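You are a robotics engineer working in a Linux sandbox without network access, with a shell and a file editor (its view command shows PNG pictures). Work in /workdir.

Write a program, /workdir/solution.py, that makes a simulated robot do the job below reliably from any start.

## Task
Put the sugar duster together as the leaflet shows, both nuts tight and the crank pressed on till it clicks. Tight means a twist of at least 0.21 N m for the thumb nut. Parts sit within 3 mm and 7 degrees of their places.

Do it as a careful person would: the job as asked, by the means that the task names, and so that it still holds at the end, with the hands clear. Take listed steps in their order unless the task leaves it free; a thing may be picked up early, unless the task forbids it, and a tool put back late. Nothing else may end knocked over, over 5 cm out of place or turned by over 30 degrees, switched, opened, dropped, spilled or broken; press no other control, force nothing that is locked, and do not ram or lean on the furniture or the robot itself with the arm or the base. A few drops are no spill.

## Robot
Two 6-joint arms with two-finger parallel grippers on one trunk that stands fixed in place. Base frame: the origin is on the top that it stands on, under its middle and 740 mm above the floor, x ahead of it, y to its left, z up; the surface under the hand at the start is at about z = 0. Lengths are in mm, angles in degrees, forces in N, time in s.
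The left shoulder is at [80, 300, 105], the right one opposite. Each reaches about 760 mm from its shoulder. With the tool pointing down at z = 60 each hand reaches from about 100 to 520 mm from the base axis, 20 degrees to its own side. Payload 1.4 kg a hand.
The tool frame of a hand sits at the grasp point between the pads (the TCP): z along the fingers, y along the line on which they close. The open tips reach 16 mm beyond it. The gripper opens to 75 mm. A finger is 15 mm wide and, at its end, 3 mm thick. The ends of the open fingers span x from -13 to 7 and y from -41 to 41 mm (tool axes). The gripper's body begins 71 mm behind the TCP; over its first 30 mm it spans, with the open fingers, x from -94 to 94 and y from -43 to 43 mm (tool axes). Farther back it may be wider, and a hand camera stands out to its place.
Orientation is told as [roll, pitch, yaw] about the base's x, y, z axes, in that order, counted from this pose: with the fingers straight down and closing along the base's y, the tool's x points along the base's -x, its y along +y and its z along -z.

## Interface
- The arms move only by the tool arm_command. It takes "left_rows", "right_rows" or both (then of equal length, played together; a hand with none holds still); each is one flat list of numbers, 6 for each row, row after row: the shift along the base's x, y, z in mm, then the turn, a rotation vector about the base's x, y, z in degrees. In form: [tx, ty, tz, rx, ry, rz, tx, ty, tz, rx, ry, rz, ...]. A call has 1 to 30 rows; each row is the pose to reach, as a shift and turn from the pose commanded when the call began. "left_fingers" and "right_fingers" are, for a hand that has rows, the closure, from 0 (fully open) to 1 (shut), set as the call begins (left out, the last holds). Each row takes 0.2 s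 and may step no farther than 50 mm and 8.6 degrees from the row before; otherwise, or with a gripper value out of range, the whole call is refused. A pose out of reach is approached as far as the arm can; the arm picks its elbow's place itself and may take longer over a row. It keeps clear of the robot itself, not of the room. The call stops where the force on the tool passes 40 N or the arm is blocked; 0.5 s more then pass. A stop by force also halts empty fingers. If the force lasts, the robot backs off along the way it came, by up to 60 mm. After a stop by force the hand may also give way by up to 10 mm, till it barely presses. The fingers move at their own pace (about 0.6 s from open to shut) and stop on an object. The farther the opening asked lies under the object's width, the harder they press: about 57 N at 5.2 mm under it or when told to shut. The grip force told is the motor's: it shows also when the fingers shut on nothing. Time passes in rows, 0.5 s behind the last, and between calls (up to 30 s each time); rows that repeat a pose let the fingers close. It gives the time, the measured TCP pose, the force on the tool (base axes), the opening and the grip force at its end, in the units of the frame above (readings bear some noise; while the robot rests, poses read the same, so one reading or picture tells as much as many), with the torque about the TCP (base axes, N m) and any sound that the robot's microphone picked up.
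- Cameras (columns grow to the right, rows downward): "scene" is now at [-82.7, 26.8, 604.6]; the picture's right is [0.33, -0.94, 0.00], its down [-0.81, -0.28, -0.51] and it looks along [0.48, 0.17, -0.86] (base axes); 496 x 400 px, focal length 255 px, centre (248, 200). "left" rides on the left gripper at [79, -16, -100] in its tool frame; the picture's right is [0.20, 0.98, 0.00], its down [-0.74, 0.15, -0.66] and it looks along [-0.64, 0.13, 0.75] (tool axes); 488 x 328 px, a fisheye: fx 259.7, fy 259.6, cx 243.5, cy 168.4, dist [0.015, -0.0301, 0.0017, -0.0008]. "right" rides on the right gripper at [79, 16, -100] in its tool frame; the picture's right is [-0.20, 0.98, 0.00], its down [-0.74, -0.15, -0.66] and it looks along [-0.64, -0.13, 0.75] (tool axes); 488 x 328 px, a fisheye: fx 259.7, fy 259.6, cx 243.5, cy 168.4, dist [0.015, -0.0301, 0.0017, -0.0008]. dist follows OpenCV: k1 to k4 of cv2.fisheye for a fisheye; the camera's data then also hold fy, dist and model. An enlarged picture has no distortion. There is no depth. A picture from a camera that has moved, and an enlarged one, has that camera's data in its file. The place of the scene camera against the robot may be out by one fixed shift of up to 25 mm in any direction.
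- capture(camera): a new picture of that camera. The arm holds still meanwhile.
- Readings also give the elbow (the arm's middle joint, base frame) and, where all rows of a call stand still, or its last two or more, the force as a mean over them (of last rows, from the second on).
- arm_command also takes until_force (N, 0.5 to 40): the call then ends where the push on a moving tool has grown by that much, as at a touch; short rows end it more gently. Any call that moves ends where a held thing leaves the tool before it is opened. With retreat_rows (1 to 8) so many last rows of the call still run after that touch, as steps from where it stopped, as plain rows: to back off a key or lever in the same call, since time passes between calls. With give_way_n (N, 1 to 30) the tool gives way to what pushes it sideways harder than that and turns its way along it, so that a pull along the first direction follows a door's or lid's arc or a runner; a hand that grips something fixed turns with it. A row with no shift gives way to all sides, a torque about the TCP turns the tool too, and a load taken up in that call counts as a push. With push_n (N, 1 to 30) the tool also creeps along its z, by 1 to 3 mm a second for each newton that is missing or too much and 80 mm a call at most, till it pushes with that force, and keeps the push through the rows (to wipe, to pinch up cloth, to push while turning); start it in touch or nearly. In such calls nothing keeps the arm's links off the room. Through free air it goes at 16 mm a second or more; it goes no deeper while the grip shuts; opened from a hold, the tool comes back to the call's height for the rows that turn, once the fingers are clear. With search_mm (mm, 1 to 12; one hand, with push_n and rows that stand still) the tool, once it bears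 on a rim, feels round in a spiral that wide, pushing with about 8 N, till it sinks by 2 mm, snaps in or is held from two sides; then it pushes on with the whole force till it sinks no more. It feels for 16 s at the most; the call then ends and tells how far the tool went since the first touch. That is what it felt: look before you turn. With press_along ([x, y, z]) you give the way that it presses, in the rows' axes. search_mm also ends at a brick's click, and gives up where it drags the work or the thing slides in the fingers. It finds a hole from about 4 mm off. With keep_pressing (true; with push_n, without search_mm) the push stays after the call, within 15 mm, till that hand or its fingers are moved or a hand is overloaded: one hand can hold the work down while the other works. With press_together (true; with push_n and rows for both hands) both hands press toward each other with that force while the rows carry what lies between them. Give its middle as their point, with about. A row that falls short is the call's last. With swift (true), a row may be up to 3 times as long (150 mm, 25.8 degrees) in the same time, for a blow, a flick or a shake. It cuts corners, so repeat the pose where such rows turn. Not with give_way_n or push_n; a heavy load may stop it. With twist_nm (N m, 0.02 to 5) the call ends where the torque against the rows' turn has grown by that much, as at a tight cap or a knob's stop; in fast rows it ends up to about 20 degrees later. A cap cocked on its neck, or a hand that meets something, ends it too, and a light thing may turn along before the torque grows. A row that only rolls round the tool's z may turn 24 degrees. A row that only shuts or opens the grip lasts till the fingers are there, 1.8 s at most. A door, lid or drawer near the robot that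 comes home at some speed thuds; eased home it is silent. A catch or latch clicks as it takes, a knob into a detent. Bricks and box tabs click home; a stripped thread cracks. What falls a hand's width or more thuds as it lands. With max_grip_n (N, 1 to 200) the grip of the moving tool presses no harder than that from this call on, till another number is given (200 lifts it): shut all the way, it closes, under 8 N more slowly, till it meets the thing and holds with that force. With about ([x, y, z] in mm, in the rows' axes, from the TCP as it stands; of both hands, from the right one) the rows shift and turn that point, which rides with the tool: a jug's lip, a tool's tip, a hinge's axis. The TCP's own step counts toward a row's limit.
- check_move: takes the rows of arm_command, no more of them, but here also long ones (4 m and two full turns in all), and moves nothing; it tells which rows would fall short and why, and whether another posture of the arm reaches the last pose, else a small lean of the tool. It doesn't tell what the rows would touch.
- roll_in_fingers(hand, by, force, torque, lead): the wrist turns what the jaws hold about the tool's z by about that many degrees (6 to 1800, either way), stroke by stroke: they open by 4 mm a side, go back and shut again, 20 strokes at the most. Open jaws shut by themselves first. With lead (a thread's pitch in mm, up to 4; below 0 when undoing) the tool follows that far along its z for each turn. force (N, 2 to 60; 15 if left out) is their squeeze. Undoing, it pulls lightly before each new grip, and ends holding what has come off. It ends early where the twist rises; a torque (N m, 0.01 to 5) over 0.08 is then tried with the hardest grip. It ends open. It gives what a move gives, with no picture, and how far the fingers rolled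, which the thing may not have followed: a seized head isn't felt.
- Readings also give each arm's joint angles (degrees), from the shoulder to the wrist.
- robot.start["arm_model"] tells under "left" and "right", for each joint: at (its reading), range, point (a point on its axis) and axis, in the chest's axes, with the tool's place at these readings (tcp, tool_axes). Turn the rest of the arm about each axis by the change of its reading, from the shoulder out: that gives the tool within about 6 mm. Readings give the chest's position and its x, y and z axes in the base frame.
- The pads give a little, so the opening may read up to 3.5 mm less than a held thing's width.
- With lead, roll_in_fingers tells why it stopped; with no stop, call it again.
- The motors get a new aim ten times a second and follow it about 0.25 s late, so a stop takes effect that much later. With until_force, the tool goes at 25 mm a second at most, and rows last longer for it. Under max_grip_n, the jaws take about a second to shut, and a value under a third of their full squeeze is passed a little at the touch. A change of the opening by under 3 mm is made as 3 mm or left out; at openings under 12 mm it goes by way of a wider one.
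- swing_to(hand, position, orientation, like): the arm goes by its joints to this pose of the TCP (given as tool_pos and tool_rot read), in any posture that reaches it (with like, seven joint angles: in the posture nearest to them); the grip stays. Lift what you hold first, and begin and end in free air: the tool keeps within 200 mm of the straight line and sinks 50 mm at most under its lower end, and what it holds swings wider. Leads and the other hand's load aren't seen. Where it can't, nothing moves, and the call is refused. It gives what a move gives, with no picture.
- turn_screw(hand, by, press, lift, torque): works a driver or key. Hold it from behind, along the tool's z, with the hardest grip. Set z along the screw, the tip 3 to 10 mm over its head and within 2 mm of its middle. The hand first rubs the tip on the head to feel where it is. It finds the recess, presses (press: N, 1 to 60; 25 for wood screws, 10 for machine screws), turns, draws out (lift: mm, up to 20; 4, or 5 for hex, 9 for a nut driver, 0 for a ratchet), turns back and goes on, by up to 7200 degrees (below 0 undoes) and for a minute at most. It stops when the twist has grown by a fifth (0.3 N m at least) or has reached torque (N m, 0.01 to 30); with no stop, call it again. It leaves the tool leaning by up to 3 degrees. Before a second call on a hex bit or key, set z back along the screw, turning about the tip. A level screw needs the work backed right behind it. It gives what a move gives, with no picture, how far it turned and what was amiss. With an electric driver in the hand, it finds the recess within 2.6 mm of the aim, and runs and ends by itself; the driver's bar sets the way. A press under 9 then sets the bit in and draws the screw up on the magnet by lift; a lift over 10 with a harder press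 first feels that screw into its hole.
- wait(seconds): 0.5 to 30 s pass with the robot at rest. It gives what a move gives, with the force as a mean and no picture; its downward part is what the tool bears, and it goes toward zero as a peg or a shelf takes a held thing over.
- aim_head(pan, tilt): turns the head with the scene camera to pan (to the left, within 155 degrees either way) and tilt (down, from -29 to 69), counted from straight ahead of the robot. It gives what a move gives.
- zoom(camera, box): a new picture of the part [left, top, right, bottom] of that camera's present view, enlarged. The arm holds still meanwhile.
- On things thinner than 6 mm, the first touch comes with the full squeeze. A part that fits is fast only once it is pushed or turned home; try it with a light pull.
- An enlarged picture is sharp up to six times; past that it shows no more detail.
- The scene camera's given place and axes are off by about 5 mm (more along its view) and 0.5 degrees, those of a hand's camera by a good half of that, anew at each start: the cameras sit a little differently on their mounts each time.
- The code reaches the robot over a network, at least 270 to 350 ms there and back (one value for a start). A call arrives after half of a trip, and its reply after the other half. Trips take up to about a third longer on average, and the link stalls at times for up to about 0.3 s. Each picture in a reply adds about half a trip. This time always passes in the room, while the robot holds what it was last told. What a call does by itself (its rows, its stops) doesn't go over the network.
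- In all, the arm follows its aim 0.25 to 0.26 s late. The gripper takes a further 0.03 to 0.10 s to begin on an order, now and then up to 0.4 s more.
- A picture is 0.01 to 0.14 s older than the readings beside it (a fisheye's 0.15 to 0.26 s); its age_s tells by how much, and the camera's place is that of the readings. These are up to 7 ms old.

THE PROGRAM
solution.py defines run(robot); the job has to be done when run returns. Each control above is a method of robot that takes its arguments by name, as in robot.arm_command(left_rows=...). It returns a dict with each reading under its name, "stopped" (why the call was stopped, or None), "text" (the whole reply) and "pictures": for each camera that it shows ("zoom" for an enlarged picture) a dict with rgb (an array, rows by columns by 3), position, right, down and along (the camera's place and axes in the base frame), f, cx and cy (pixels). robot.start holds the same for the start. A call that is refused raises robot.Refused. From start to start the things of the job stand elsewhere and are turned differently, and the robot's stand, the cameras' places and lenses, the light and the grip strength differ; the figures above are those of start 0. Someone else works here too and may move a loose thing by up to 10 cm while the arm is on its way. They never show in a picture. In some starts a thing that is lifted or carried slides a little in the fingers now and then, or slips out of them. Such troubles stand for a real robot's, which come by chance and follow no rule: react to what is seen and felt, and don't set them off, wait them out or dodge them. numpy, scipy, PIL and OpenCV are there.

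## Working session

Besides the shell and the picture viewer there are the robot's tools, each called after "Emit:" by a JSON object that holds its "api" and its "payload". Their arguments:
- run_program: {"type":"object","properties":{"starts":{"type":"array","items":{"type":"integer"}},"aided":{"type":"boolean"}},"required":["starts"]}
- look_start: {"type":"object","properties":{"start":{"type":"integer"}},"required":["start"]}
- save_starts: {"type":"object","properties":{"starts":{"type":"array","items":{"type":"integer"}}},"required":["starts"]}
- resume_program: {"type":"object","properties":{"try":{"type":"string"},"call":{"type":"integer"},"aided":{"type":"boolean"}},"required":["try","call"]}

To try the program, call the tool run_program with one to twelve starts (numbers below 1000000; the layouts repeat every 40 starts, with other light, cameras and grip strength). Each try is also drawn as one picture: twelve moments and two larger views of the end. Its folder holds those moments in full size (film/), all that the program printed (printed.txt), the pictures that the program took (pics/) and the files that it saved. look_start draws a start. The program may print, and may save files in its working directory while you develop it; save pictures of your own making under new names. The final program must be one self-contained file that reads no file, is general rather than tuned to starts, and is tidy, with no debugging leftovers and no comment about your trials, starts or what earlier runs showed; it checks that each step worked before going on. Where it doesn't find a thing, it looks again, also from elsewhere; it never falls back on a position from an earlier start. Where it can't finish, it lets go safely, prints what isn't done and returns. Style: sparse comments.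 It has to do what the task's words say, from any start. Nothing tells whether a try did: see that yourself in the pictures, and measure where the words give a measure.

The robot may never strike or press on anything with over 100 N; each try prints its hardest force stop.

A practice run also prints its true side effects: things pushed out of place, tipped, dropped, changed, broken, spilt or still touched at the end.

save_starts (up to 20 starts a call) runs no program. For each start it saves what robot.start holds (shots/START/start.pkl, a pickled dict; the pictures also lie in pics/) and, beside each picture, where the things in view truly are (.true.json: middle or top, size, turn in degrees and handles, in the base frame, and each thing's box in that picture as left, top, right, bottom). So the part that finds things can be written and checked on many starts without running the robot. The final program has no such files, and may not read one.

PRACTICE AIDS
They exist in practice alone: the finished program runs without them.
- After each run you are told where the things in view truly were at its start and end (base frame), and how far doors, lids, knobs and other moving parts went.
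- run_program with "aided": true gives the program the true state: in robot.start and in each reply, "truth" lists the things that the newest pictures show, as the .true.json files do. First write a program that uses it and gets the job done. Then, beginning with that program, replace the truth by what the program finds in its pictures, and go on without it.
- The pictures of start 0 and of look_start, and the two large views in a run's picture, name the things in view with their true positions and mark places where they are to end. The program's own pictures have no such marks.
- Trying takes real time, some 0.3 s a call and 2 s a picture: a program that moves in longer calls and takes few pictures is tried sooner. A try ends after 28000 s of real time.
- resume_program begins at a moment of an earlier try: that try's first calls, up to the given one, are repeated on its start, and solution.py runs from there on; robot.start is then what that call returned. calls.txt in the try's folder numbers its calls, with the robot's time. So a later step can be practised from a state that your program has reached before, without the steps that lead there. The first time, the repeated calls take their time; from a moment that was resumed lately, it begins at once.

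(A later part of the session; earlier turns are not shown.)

```bash
cd /workdir && cat src/h_bench.py
```

```text
# ---------------------------------------------------------------- the bench

FOLDED, PARKED = np.array([0., -30, 105, 10, 90, 0]), np.array([0., -30, 105, -60, 90, 0])
KIT = [RING, PAN, GRID, COLUMN, COLUMN, BRIDGE, NUT, NUT, COLLAR, TUBE, CUP, PADDLE, LID, BUSH, CRANK]
HEAD_AIMS = [(0, 47), (30, 47), (-30, 47), (-38, 68), (0, 68), (38, 68), (52, 47), (-52, 47)]
TRAY_SPOTS = [(40, 0), (-50, 60)]
HIDDEN_SPOTS = [(85, 90), (40, 290), (150, -10), (300, 260), (0, 420), (480, 150), (330, -50), (130, -220)]


def parked(arm):
    return np.abs(arm.q - PARKED).max() < 8


class Bench:
    """What is known of the things on the table, and the ways to look at them."""

    def __init__(self, robot):
        self.robot = robot
        self.arms = [Arm(robot, 'left'), Arm(robot, 'right')]
        self.calibration, self.head_shift = Calibration(self.arms), np.zeros(3)
        self.trunk = [Thing(POST, pose())] + [Thing(SHOULDER, arm.root) for arm in self.arms]
        self.base, self.room, self.load, self.last, self.tries = None, None, None, None, 0
        self.loose, self.built, self.trays, self.holders, self.views = [], [], {}, [], []

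    def furniture(self):
        return [*self.trays.values(), *self.holders, *([self.room] if self.room else [])]

    def things(self):
        return self.trunk + self.furniture() + self.loose + self.built

    def grounded(self, thing):
        """The thing's pose without the error in height and lean that a sighting leaves."""
        ground = self.ground_at(thing.T, thing.kind)
        if thing.tumbled() or abs(thing.T[2, 3] - ground) > 7:
            return thing.T
        return upright(*thing.T[:2, 3], ground, yaw_of(thing.T))

    def covers(self, arm=None, but=()):
        near = self.loose + self.built + self.holders + ([self.load.thing] if self.load else [])
        return (arm.fingers() if arm else []) + [t.item() for t in near if t not in but]

    def move_assembly(self, T):
        shift = T @ inv(self.base.T)
        for thing in self.built:
            thing.T = shift @ thing.T

    def park(self, arm):
        if not parked(arm):
            path = route(arm, arm.q, FOLDED, self.things(), arm.opening) or steps(arm.q, FOLDED)
            arm.follow(path + steps(FOLDED, PARKED), learn=False)
        if arm.adrift:
            arm.anchor()

    def park_idle(self):
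        for arm in self.arms:
            if not self.load or arm is not self.load.plan.arm:
                self.park(arm)

    def travel(self, arm, q, **options):
        self.park(self.arms[1 - self.arms.index(arm)])
        if arm.adrift and not self.load:
            self.park(arm)
        load = self.load and apply(self.load.T, self.load.thing.kind.shape.outline(np.array([0, 0, 999]), 12)[0])
        start = FOLDED if parked(arm) else arm.q
        path = route(arm, start, q, self.things(), options.get('opening', arm.opening), load)
        if path is None:
            raise Trouble('there is no clear way for the arm')
        arm.follow(steps(arm.q, start) + path or [q], hold=3, **options)

    def head_view(self, pan, tilt):
        self.robot.aim_head(pan=float(pan), tilt=float(tilt))
        picture = self.robot.zoom(camera='scene', box=[149, 120, 347, 280])['pictures']['zoom']
        R = axes(picture['right'], picture['down'], picture['along'])
        return View(picture, pose(self.head_shift + picture['position'], R))

    def vantages(self, arm, point, count):
        """Postures well over the table from which the hand camera has the point in view, lower ones if need be."""
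        rng, options = np.random.default_rng(len(self.calibration.sightings) + self.tries), []
        heading = np.degrees(np.arctan2(*(point - arm.root[:3, 3])[1::-1]))
        for width, floor in [(60, 160)] * 2000 + [(120, 130)] * 6000:
            R = tool_axes(heading + rng.uniform(-width, width), rng.uniform(-5, 45)) @ turn(2, rng.uniform(-width, width))
            sight = R @ [rng.uniform(-.45, -.2), rng.uniform(-width, width) / 300, .94] * rng.uniform(240, 420)
            q = arm.joints(pose(point - sight - R @ arm.mount[:3, 3], R), exact=False)
            if arm.leeway(q) < 5 or abs(q[4] - 90) > 55 or abs(q[0]) > 100:
                continue
            upper_arm = np.linspace(arm.root[:3, 3], arm.chain(q)[1][2], 8)
            blocked = norm(np.linspace(point, point - sight, 12)[:, None] - upper_arm, axis=2).min() < 75
            hand = balls(arm, q, 75)
            if (not blocked and hand[:, 2].min() > floor and own_gap(arm, q, 75) > 20
                    and clearances([hand], self.things(), 40).min() > 39):
                options.append(q)
                if len(options) == count:
                    break
        return options

    def visit(self, arm, options):
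        """Goes to the first of the postures that has a clear way, and gives its number."""
        for i, q in enumerate(options[:6]):
            try:
                self.travel(arm, q, opening=75)
                return i
            except Trouble:
                self.park(arm)

    def stand_over(self, arm, point):
        def cost(q):
            return norm(q - arm.q) / 200 + arm.camera(q)[2, 2] + norm(arm.camera(q)[:2, 3] - point[:2]) / 150
        return self.visit(arm, sorted(self.vantages(arm, point, 25), key=cost)) is not None

    def hand_views(self, arm, point, radius):
        return [arm.look(point + corners(radius * .7, radius * .7, 10))] if self.stand_over(arm, point) else []

    def nearest_first(self, point):
        return sorted(self.arms, key=lambda arm: norm(arm.root[:3, 3] - point))

    def calibrate(self, arm):
        """Sights the base from six postures that differ as much as they can."""
        options, seen = self.vantages(arm, self.base.T[:3, 3], 80), []
        for _ in range(min(len(options), 12)):
            middle = np.mean(options, axis=0)
            options.sort(key=lambda q: -norm(q - seen, axis=1).min() if seen else norm(q - middle))
            choice = self.visit(arm, options)
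            if choice is None:
                break
            q = options.pop(choice)
            view = arm.look(apply(self.calibration.base(), corners(125, 75, 14)), .08 if seen else .2)
            if self.calibration.sight(arm, view, arm.fingers()):
                seen.append(q)
            elif self.follow_base():
                self.calibration.base_is_near(self.base.T)
            if len(seen) == 6:
                break
        if len(seen) < 4:
            raise Trouble('the base was not found by the hand camera')

    def head_view_of(self, point):
        x, y, z = point - [-60, 0, 620]
        return self.head_view(np.degrees(np.arctan2(point[1], point[0] + 10)), min(68, np.degrees(np.arctan2(-z, np.hypot(x, y)))))

    def assembly(self):
        """The built parts in the base's frame. Those of the hopper have too much play to go by their edges."""
        return [(t.kind.shape if i <= KIT.index(COLLAR) else Shape(t.kind.shape.solids), inv(self.base.T) @ t.T)
                for i, t in enumerate(self.built)]

    def head_on_base(self):
        self.park_idle()
        view, matches = self.head_view_of(self.base.T[:3, 3]), []
        for T in [self.base.T] + likely_places(view, BASE, 0, 4):
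            T = upright(*T[:2, 3], 0, yaw_of(self.base.T) + wrap(yaw_of(T) - yaw_of(self.base.T), 180))
            matches.append(Fit(view, self.assembly(), T, spread(8, 8, 1, .15, .15, 3)).best())
        return view, max(matches, key=lambda match: match.share * match.count)

    def follow_base(self):
        """Looks for the base with the head, and tells whether it has been moved."""
        _, best = self.head_on_base()
        shift = logm(inv(self.base.T) @ best.T)
        log('follow base %.2f/%d' % (best.share, best.count), shift)
        if best.share < .55 or norm(shift[:2]) < 10 and abs(shift[5]) < 3:
            return False
        self.move_assembly(upright(*best.T[:2, 3], 0, yaw_of(best.T)))
        return True

    def missing(self):
        kinds = list(KIT)
        for thing in self.loose + self.built[1:] + ([self.load.thing] if self.load else []):
            kinds.remove(thing.kind)
        return kinds

    def fits_in(self, thing):
        """Whether a find is a missing part, at a place that nothing else takes up."""
        middle = thing.middle()
        return (thing.kind in self.missing() and all(norm((t.middle() - middle)[:2]) > 24 for t in self.loose)
                and all(t.distance(middle[None])[0] > 2.5 for t in self.trunk + self.built + [self.room] if t))

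    def take_stock(self, views, arm=None):
        """Adds the missing parts that stand in the views."""
        finds = []
        for view, kind in itertools.product(views, set(self.missing())):
            holder = kind is COLUMN and len(self.holders) < 2
            levels = [2.5, 13] if self.last else [12 if kind is BRIDGE else 4 if holder else 2.5]
            finds += find(view, kind, levels, self.covers(arm), holder=holder)
        self.views += views
        for f in sorted(finds, key=Find.doubt):
            thing = f.thing
            standing = abs(thing.T[2, 3] - self.ground_at(thing.T, thing.kind)) < 5
            if f.share > .6 and f.count > 24 and standing and self.fits_in(thing):
                self.loose.append(thing)
                log('found', thing.kind.name, thing.T[:3, 3], '%.2f/%d' % (f.share, f.count))
                self.furnish(thing)

    def fallen(self, views, arm=None):
        """What may be missing parts that lie or lean in the views, on the table or on the assembly, the likeliest first."""
        levels = [3, 27] + [self.built[-1].box()[:, 2].max() - 8] * (len(self.built) > KIT.index(BRIDGE) + 1)
        covers = self.covers(arm) + [t.item() for t in self.furniture()]
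        finds = [f for view in views for kind in set(self.missing()) for f in find_fallen(view, kind, levels, covers)]
        for f in sorted(finds, key=Find.doubt)[:6]:
            log('  fallen?', f.thing.kind.name, f.thing.middle(), lean_of(f.thing.T), '%.2f/%d' % (f.share, f.count), self.fits_in(f.thing))
        things = []
        for f in sorted(finds, key=Find.doubt):
            twin = any(t.kind is f.thing.kind and norm(t.middle() - f.thing.middle()) < 14 for t in things)
            if f.count > 28 and self.fits_in(f.thing) and not twin:
                things.append(f.thing)
        return things

    def inspect(self, arm, thing):
        """Corrects the pose of a part that may lie in any way by a close look, and tells whether it is there."""
        kind, view, covers = thing.kind, arm.look(thing.box(14), .03), self.covers(arm, [thing])
        guesses = [thing.T] + likely_poses(view, kind, tumbles(kind), thing.middle()[2], 5, 8, covers)
        for doubt, firm in (.8, .45), (.4, .8 if kind in (COLUMN, TUBE) else .6):
            matches = [fit_freely(view, Thing(kind, T), covers, doubt) for T in guesses]
            match = max(matches, key=lambda m: m.firm * (m.count > 90))
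            log('  inspect', kind.name, ['%.2f %.2f/%d' % (m.firm, m.share, m.count) for m in matches], match.T[:3, 3], lean_of(match.T))
            if match.firm < firm or match.count <= 90:
                return False
            guesses = [match.T]
        trial = Thing(kind, match.T)
        P = apply(trial.T, thing.kind.shape.outline(np.array([0, 0, 999]), 4)[0])
        if abs(min(P[:, 2].min(), *(t.distance(P).min() for t in self.things() if t is not thing))) > 12:
            return False
        thing.T = trial.T
        return True

    def look_at(self, arm, point, radius):
        """Looks with a hand for the missing parts round the point, however they lie. Tells if it could."""
        views = self.hand_views(arm, point, radius)
        self.take_stock(views, arm)
        for thing in self.fallen(views, arm)[:3]:
            if self.fits_in(thing) and self.inspect(arm, thing) and self.fits_in(thing):
                self.loose.append(thing)
                log('found', thing.kind.name, thing.T[:3, 3], 'lean', lean_of(thing.T))
        return bool(views)

    def furnish(self, thing):
        """The bridge shows where its tray and the leaflet are, and so do the columns in their holders."""
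        if thing.kind is BRIDGE:
            T = facing_away(upright(*thing.T[:2, 3], 0, yaw_of(thing.T) + 90)) @ pose((-118, 0, 0))
            if not self.room or norm(logm(inv(self.room.T) @ T) * [1, 1, 0, 0, 0, 3]) < 15:
                self.room, self.trays[HOPPER_TRAY] = Thing(ROOM, T), Thing(HOPPER_TRAY, T)
        if thing.kind is COLUMN and len(self.holders) < 2:
            self.holders.append(Thing(HOLDER, upright(*thing.T[:2, 3], 4, yaw_of(thing.T))))
            if len(self.holders) == 2:
                a, b = (t.T[:2, 3] for t in self.holders)
                T = facing_away(upright(*(a + b) / 2, 0, np.degrees(np.arctan2(*(a - b)[::-1])) + 90))
                self.trays[PAN_TRAY] = Thing(PAN_TRAY, T @ pose((-125, 72.5, 0)))

    def see_tray(self, tray, views, doubt, arm=None):
        cov = spread(doubt, doubt, .5, .02, .02, doubt / 3)
        matches = [Fit(view, [(tray.kind.shape, pose())], tray.T, cov, self.covers(arm)).best(.7, 2) for view in views]
        best = max(matches, key=lambda match: match.share * match.count)
        log('  tray %.2f/%d' % (best.share, best.count), logm(inv(tray.T) @ best.T))
        if best.share > .45 and best.count > 30:
            tray.T = upright(*best.T[:2, 3], 0, yaw_of(best.T))

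    def ground_at(self, T, kind=None):
        """The height at which a part stands at this place: on the base, a tray or the table, the bridge on its rests."""
        if (np.abs(apply(inv(self.base.T), T[:3, 3])[:2]) < (125, 75)).all():
            return 14
        if kind is BRIDGE and (not self.room or (np.abs(apply(inv(self.room.T), T[:3, 3])[:2] - (118, 0)) < (20, 45)).all()):
            return 12
        on_tray = any((np.abs(apply(inv(t.T), T[:3, 3])[:2]) < TRAY_SIZES[sort]).all() for sort, t in self.trays.items())
        return 4 if on_tray else 0

    def search(self):
        """Looks with the hands at the trays and at the places that the head may not see, till no part is missing."""
        spots = [(self.nearest_first(tray.T[:3, 3])[0], apply(tray.T, [x, y, 0]))
                 for x, y in TRAY_SPOTS for tray in self.trays.values()]
        spots += [(arm, apply(arm.root, [x, y * arm.side, 0])) for x, y in HIDDEN_SPOTS for arm in self.arms]
        for arm, point in spots:
            wanted = {kind in (RING, PAN, GRID, COLUMN, NUT) for kind in self.missing()}
            if (arm.side > 0) in wanted and not (self.room and self.room.distance(point[None])[0] < 60):
                log('search', arm.hand, point)
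                self.take_stock(self.hand_views(arm, point, 170), arm)

    def settle(self):
        self.views = []
        for thing in self.loose:
            thing.T = self.grounded(thing)

    def look_for_fallen(self, views):
        """Looks closely at what may be missing parts in the head's views."""
        for thing in self.fallen(views)[:4]:
            for arm in self.nearest_first(thing.middle()):
                if self.fits_in(thing) and self.look_at(arm, thing.middle(), 70):
                    break

    def look_again(self, point):
        """Looks for the missing parts near the point first, then everywhere."""
        self.park_idle()
        views = [self.head_view_of(point * [1, 1, 0])]
        self.take_stock(views)
        for arm in self.nearest_first(point):
            if self.missing():
                self.look_at(arm, point * [1, 1, .4], 150)
        if self.missing():
            self.park_idle()
            views += [self.head_view(*aim) for aim in HEAD_AIMS]
            self.take_stock(views[1:])
        if self.tries % 2 == 0:
            self.search()
        self.look_for_fallen(views)
        self.settle()

    def survey(self):
        self.park_idle()
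        for aside, up in (0, 0), (14, 8), (-14, 14):
            views = [self.head_view(pan + aside, tilt - up) for pan, tilt in HEAD_AIMS]
            finds = [f for view in views for f in find(view, BASE, [0], heights=12) if f.share > .65]
            if finds:
                break
        else:
            raise Trouble('the base was not found')
        T = max(finds, key=lambda f: f.share * f.count).thing.T
        self.base = Thing(BASE, upright(*T[:2, 3], 0, yaw_of(T)))
        self.built, self.head_shift[2] = [self.base], -T[2, 3]
        for view in views:
            view.T = raised(view.T, -T[2, 3])
        self.take_stock(views)
        self.calibration.base_is_near(self.base.T)
        for arm in self.arms:
            self.calibrate(arm)
        shift = pose((self.calibration.base() - self.base.T)[:3, 3])
        log('shift', shift[:3, 3], self.head_shift)
        self.base.T, self.head_shift = self.calibration.base(), self.head_shift + shift[:3, 3]
        for thing in self.loose + self.furniture() + views:
            thing.T = shift @ thing.T
        for thing, arm in zip(self.trunk[1:], self.arms):
            thing.T = arm.root @ expm(arm.errors[6:12])
        self.trunk[0].T = pose(np.mean([arm.errors[6:9] for arm in self.arms], axis=0))
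        self.search()
        self.look_for_fallen(views)
        for tray in self.trays.values():
            self.see_tray(tray, self.views, 6)
        self.settle()
```

```bash
cd /workdir && cat src/i_hands.py
```

```text
# ---------------------------------------------------------------- picking up and putting down

TILTS = (15, 8, 22, 0, 27, 31, 35, 39, -8, 43, 45.5, 48, -16, -24, -28, -31, -34)
STEEP_TILTS = (-38, 52, -45, 56, -50, 60, -56)  # for tall parts far away, and to stand up one that lies


@dataclass
class Target:
    """Poses at which a part may end, and those relative to its end that it has to pass."""
    seats: list
    passes: list
    grips: list = None


@dataclass
class Plan:
    cost: float
    arm: Arm
    grip: Grip
    tool: np.ndarray  # in the frame of the part
    opening: float
    pick_turn: float
    seat: np.ndarray

    def hold(self, thing):
        """The part's pose, turned by its symmetry as the hand is to take it."""
        if thing.tumbled():
            return spun(thing.T, self.pick_turn)
        level = np.array([0, 0, self.grip.at[2]])
        return upright(*(apply(thing.T, level) - level), yaw_of(thing.T) + self.pick_turn)


@dataclass
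class Load:
    thing: Thing
    plan: Plan
    origin: np.ndarray
    T: np.ndarray  # in the frame of the tool

    def held(self):
        return 2.5 < self.plan.arm.opening < self.plan.grip.width + 1

    def held_well(self):
        return self.held() and self.plan.arm.opening > self.plan.grip.width - 7


def turns(kind):
    return np.arange(0, 360, kind.symmetry or 15)


def standing(kind, places):
    return Target([spun(T, a) for T in places for a in turns(kind)], [pose(), pose((0, 0, 24))])


def apart(spots, count):
    chosen = []
    for spot in spots:
        if all(norm((spot - T)[:2, 3]) >= 45 for T in chosen):
            chosen.append(spot)
    return chosen[:count]


def hover_height(thing, grip):
    return thing.box()[:, 2].max() - apply(thing.T, grip.at)[2] + 26


class Hands(Bench):
    def __init__(self, robot):
        super().__init__(robot)
        self.trying, self.failed = None, []  # tool poses of grips
        self.margin = MARGIN

    def plan(self, thing, target, arms, limit=np.inf, staying=0, but=()):
        """The best way for one hand to take the thing to the target, if one costs less than the limit."""
        kind, best, stand = thing.kind, None, self.grounded(thing)
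        others = [t for t in self.things() if t is not thing and t not in but]
        for arm, grip, tilt in itertools.product(arms, target.grips or kind.grips, TILTS + STEEP_TILTS):
            for azimuth in grip.azimuths:
                G = grip.tool(azimuth, tilt)
                cost = grip.price + .12 * abs(tilt - 15) + 1.2 * max(abs(tilt) - 39, 0) + .05 * abs(wrap(azimuth, 180))
                if cost > limit or tilt < 8 and azimuth % 180 and not thing.tumbled():
                    continue
                place = stance_costs(arm, [[S @ P @ G for P in target.passes] for S in target.seats],
                                     (grip.width, min(grip.width + 9, 75)), others)
                cost += place.min()
                for room, price in ((18, 0), (9, 5)):
                    if cost + price >= limit:
                        break
                    opening, up = min(grip.width + room, 75), hover_height(Thing(kind, stand), grip)
                    stances = [[raised(spun(stand, a) @ G, h) for h in (0, up / 2, up)] for a in turns(kind)]
                    pick = stance_costs(arm, stances, (grip.width, opening), others, self.margin) + cost + price
                    pick += [60 * s[0][2, 1] ** 2 * thing.tumbled() for s in stances]
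                    pick += [sum(12 * (norm(logm(inv(T) @ s[0])) < 22) for T in self.failed) for s in stances]
                    pick += staying * np.array([min(norm(logm(inv(arm.tool()) @ s[2])[3:]), 30) for s in stances])
                    if pick.min() < limit:
                        limit = pick.min()
                        best = Plan(limit, arm, grip, G, opening, turns(kind)[pick.argmin()], target.seats[place.argmin()])
        return best

    def spot(self, arm, view, thing, doubt):
        """Corrects a standing thing's pose by the view, and tells whether it is there."""
        if thing.tumbled():
            match = fit_freely(view, thing, self.covers(arm, [thing]), doubt / 5)
        else:
            cov = spread(doubt, doubt, 1.5, .3, .3, thing.kind.yaw_doubt(doubt))
            match = Fit(view, [(thing.kind.shape, pose())], thing.T, cov, self.covers(arm, [thing])).best()
        log('  spot', thing.kind.name, '%.2f/%d' % (match.share, match.count), logm(inv(thing.T) @ match.T))
        if match.found(.5, 25):
            thing.T = match.T
        return match.found(.5, 25)

    def look_round(self, arm, thing):
        """Corrects the poses of the thing, its neighbours and its tray."""
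        view = arm.look(thing.box(45))
        if not self.spot(arm, view, thing, 7) and not self.inspect(arm, thing):
            self.loose.remove(thing)
            raise Trouble(f'the {thing.kind.name} is not where it was seen')
        self.furnish(thing)
        for other in self.loose:
            if other is not thing and norm((other.T - thing.T)[:2, 3]) < other.kind.radius + thing.kind.radius + 45:
                self.spot(arm, view, other, 4)
        for tray in self.trays.values():
            if tray.distance(thing.T[None, :3, 3])[0] < thing.kind.radius + 45:
                self.see_tray(tray, [view], 3, arm)

    def hover(self, thing, plan):
        up = hover_height(thing, plan.grip)
        self.travel(plan.arm, plan.arm.joints(raised(plan.hold(thing), up) @ plan.tool), opening=plan.opening)

    def close_in(self, thing, plan):
        """Comes down from the hover till the open fingers stand round the thing."""
        arm, kind, G = plan.arm, thing.kind, inv(plan.tool)
        up, weights = hover_height(thing, plan.grip), [.6, .6, .6, .4, .4, .5 if kind.symmetry or thing.tumbled() else .1]
        arm.slide(raised(plan.hold(thing), up - 15) @ plan.tool, 4)
        if not self.spot(arm, arm.look(thing.box(6)), thing, 2):
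            raise Trouble(f'the {kind.name} is not where it was seen')
        arm.approach(G, raised(plan.hold(thing), up - 19), weights, 2)
        if up > 30:
            arm.slide(raised(plan.hold(thing), 5) @ plan.tool, 5)
        arm.approach(G, plan.hold(thing), weights)
        log('  at grip', arm.miss(G, plan.hold(thing)))

    def take(self, thing, target, plan):
        """Picks the thing up, by the plan or one that is better after a close look."""
        self.last, self.trying = thing, plan.hold(thing) @ plan.tool
        self.hover(thing, plan)
        self.look_round(plan.arm, thing)
        plan = self.plan(thing, target, [plan.arm], staying=.2)
        if not plan:
            raise Trouble(f'the {thing.kind.name} cannot be taken as planned')
        arm, kind = plan.arm, thing.kind
        self.trying = plan.hold(thing) @ plan.tool
        log(kind.name, arm.hand, 'cost %.1f' % plan.cost, 'tilt %.0f' % lean_of(plan.tool @ pose(R=DOWN)), plan.opening, arm.reply['time_s'])
        if norm(logm(inv(arm.tool()) @ self.trying)[3:]) > 5 or abs(arm.opening - plan.opening) > 3:
            self.hover(thing, plan)
        self.close_in(thing, plan)
        origin = spun(thing.T, plan.pick_turn)
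        twist = yaw_of(inv(origin) @ arm.tool() @ inv(plan.tool)) if kind.flats else 0
        load = Load(thing, plan, origin, inv(arm.tool()) @ spun(origin, twist))
        arm.grip(0, max_grip_n=kind.squeeze)
        log('  opening', arm.opening, plan.grip.width)
        if not load.held_well():
            arm.grip(plan.opening, max_grip_n=200)
            raise Trouble(f'the {kind.name} was not caught')
        self.load = load
        self.loose.remove(thing)
        arm.slide(raised(arm.tool(), 32 if thing.T[2, 3] < 13 else max(32, target.passes[1][2, 3])), 5)
        self.see_load(2)

    def see_load(self, doubt=1., view=None):
        """Corrects the load's pose in the hand, where it may have slid, even to its very end."""
        load, arm, kind = self.load, self.load.plan.arm, self.load.thing.kind
        thing, squashed = load.thing, np.diag([1 + kind.squash / 2, 1 - kind.squash, 1, 1])
        slid = inv(load.plan.tool) @ pose((0, 0, min(load.plan.grip.at[2] + 10 - kind.height, 0)))
        guesses = [(doubt, view, load.T), (6, None, load.T), (9, None, slid)]
        for doubt, view, T in guesses if load.held_well() else guesses[::-1]:
            thing.T = arm.tool() @ T
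            if not load.held():
                break
            view, square_set = view or arm.look(thing.box(2 + 3 * doubt)), kind.flats and load.held_well()
            cov = spread(*[1.5 * doubt] * 3, doubt, 1.5 * doubt, .1 if square_set else kind.yaw_doubt(1.5 * doubt))
            match = Fit(view, [(kind.shape, squashed)], thing.T, cov, self.covers(arm, [thing])).best(.7, 5)
            log('  load %.2f/%d' % (match.share, match.count), logm(inv(thing.T) @ match.T))
            if match.share > .55:
                thing.T, load.T = match.T, inv(arm.tool()) @ match.T
                if load.held_well():
                    return
                break
        raise Trouble(f'the {kind.name} has slipped')

    def let_go(self, thing, plan):
        plan.arm.relax(min(plan.grip.width + 9, 75))
        plan.arm.slide(raised(plan.arm.tool(), hover_height(thing, plan.grip) - 8), 5)

    def free_spots(self, kind):
        """Bare places between the arms, those within easy reach of both first."""
        self.park_idle()
        view, spots = self.head_view(0, 60), []
        for x, y in itertools.product(range(130, 480, 20), range(-260, 261, 20)):
            T = upright(x, y, self.ground_at(upright(x, y, 0)))
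            disc = np.vstack([Thing(kind, T).box(border)[::2] for border in np.linspace(-kind.radius, 20, 6)])
            room = min(t.distance(disc + [0, 0, 4]).min() for t in self.things())
            if room > 3 and T[2, 3] < 5 and view.inside(view.pixels(disc)).all():
                cost = max(norm((T - arm.root)[:2, 3]) for arm in self.arms) - 2 * min(room, 20)
                spots.append((cost, T, view.tints(disc)))
        usual = {z: np.median(np.vstack([tints for _, T, tints in spots if T[2, 3] == z]), axis=0)
                 for z in {T[2, 3] for _, T, _ in spots}}
        return [T for _, T, tints in sorted(spots, key=lambda spot: spot[0])
                if np.mean(norm(tints - usual[T[2, 3]], axis=1) < .1) > .95]

    def can_lift(self, thing, but=()):
        return self.plan(thing, Target([raised(spun(self.grounded(thing), a), 20) for a in turns(thing.kind)], [pose()]), self.arms, but=but)

    def relay(self, thing, target, limit):
        """Sets the thing down where a hand can take it on to the target for less than the limit, if there is a way."""
        kind = thing.kind
        for spot in apart(self.free_spots(kind), 12) if self.can_lift(thing) else []:
            rests = [spun(spot, a) for a in range(0, kind.symmetry or 1, 30)]
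            if target:
                rests = [T for T in rests if self.plan(Thing(kind, T), target, self.arms, limit, but=[thing])]
            if self.carry(thing, standing(kind, rests), limit + 30):
                return True
        return False

    def carry(self, thing, target, limit):
        plan = target.seats and self.plan(thing, target, self.arms, limit)
        if plan:
            log('carry', thing.kind.name, plan.seat[:3, 3], lean_of(plan.seat))
            self.take(thing, target, plan)
            self.put_down(self.load.plan.seat)
        return bool(plan)

    def lay_anew(self, thing):
        """Lays a lying part down so that a hand can stand it up, if there is a way."""
        kind, grip, others = thing.kind, thing.kind.grips[0], [t for t in self.things() if t is not thing]
        points = kind.shape.outline(np.array([0, 0, 999]), 6)[0]
        side = 0 if kind.flats else kind.symmetry / 2
        R = turn(1, lean_of(thing.T) if lean_of(thing.T) > 75 else 90) @ turn(2, -side)
        lying = pose((-kind.height / 2, 0, -(points @ R[2]).min()), R)
        grips = [SideGrip((0, 0, min(grip.at[2] + 4, kind.height - 4)), grip.width, (0, 180), side=side)]
        for spot in apart(self.free_spots(kind), 8):
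            rests = [spun(spot, a) @ lying for a in range(0, 360, 30)]
            rests = [T for T in rests if min(t.distance(apply(T, points)).min() for t in others) > 3
                     and self.plan(Thing(kind, T), standing(kind, [spot]), self.arms, 65, but=[thing])]
            if self.carry(thing, Target(rests, [pose(), pose(24 * R[2])], grips), 60):
                return True
        return False

    def make_room(self, thing):
        """Moves a neighbour away that keeps the hands from the thing."""
        for other in sorted(self.loose, key=lambda t: thing.distance(t.box()).min()):
            if other is not thing and thing.distance(other.box()).min() < 120 and self.can_lift(thing, [other]):
                if self.relay(other, None, 25):
                    return

    def put_down(self, T):
        load, arm = self.load, self.load.plan.arm
        self.travel(arm, arm.joints(raised(T, 24) @ inv(load.T)))
        try:
            self.see_load()
        except Trouble:
            if not load.held():
                raise
        arm.slide(raised(T, 6) @ inv(load.T), 4)
        arm.approach(load.T, raised(T, 3), [.1, .1, .3, .5, .5, .05], 2)
        arm.slide(raised(T, -3) @ inv(load.T), 2, learn=False)
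        log('  put down', arm.miss(load.T, T))
        load.thing.T, self.load = T, None
        self.loose.append(load.thing)
        self.let_go(load.thing, load.plan)
        self.spot(arm, arm.look(load.thing.box(8)), load.thing, 3)

    def set_aside(self):
        """Puts the load back where it came from, or else on a bare place."""
        load, arm, kind = self.load, self.load.plan.arm, self.load.thing.kind
        stood_free = kind is not COLUMN and load.origin[2, 3] < 13 and lean_of(load.origin) < 6
        for back in [True, False] if stood_free else [False]:
            spots = [load.origin] if back else self.free_spots(kind)[:40]
            rests = [spun(upright(*T[:3, 3], yaw_of(T)), a) for T in spots for a in turns(kind)]
            costs = stance_costs(arm, [[raised(T, h) @ inv(load.T) for h in (1, 24)] for T in rests],
                                 (arm.opening, min(arm.opening + 10, 75)), self.things())
            if np.isfinite(costs).any():
                return self.put_down(rests[costs.argmin()])
        if lean_of(load.origin) < 45:
            raise Trouble(f'there is no place to put the {kind.name} down')
        self.put_down(load.origin)

    def fetch(self, thing, target, laid=False):
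        """Gets the thing into a hand that can bring it to the target."""
        plan = self.plan(thing, target, self.arms)
        awkward = plan and (thing.tumbled() or lean_of(plan.tool @ pose(R=DOWN)) > 50)
        if (not plan or awkward) and self.relay(thing, target, 20 if plan else 40):
            plan = self.plan(thing, target, self.arms)
        if plan:
            return self.take(thing, target, plan)
        if lean_of(thing.T) > 45 and thing.kind.symmetry < 180 and not laid and self.lay_anew(thing):
            return self.fetch(thing, target, True)
        for arm in self.nearest_first(thing.middle()):
            if self.stand_over(arm, thing.middle()):
                self.look_round(arm, thing)
                break
        if not self.can_lift(thing):
            self.make_room(thing)
            self.margin -= 6
        raise Trouble(f'no hand can take the {thing.kind.name} to its place')
```

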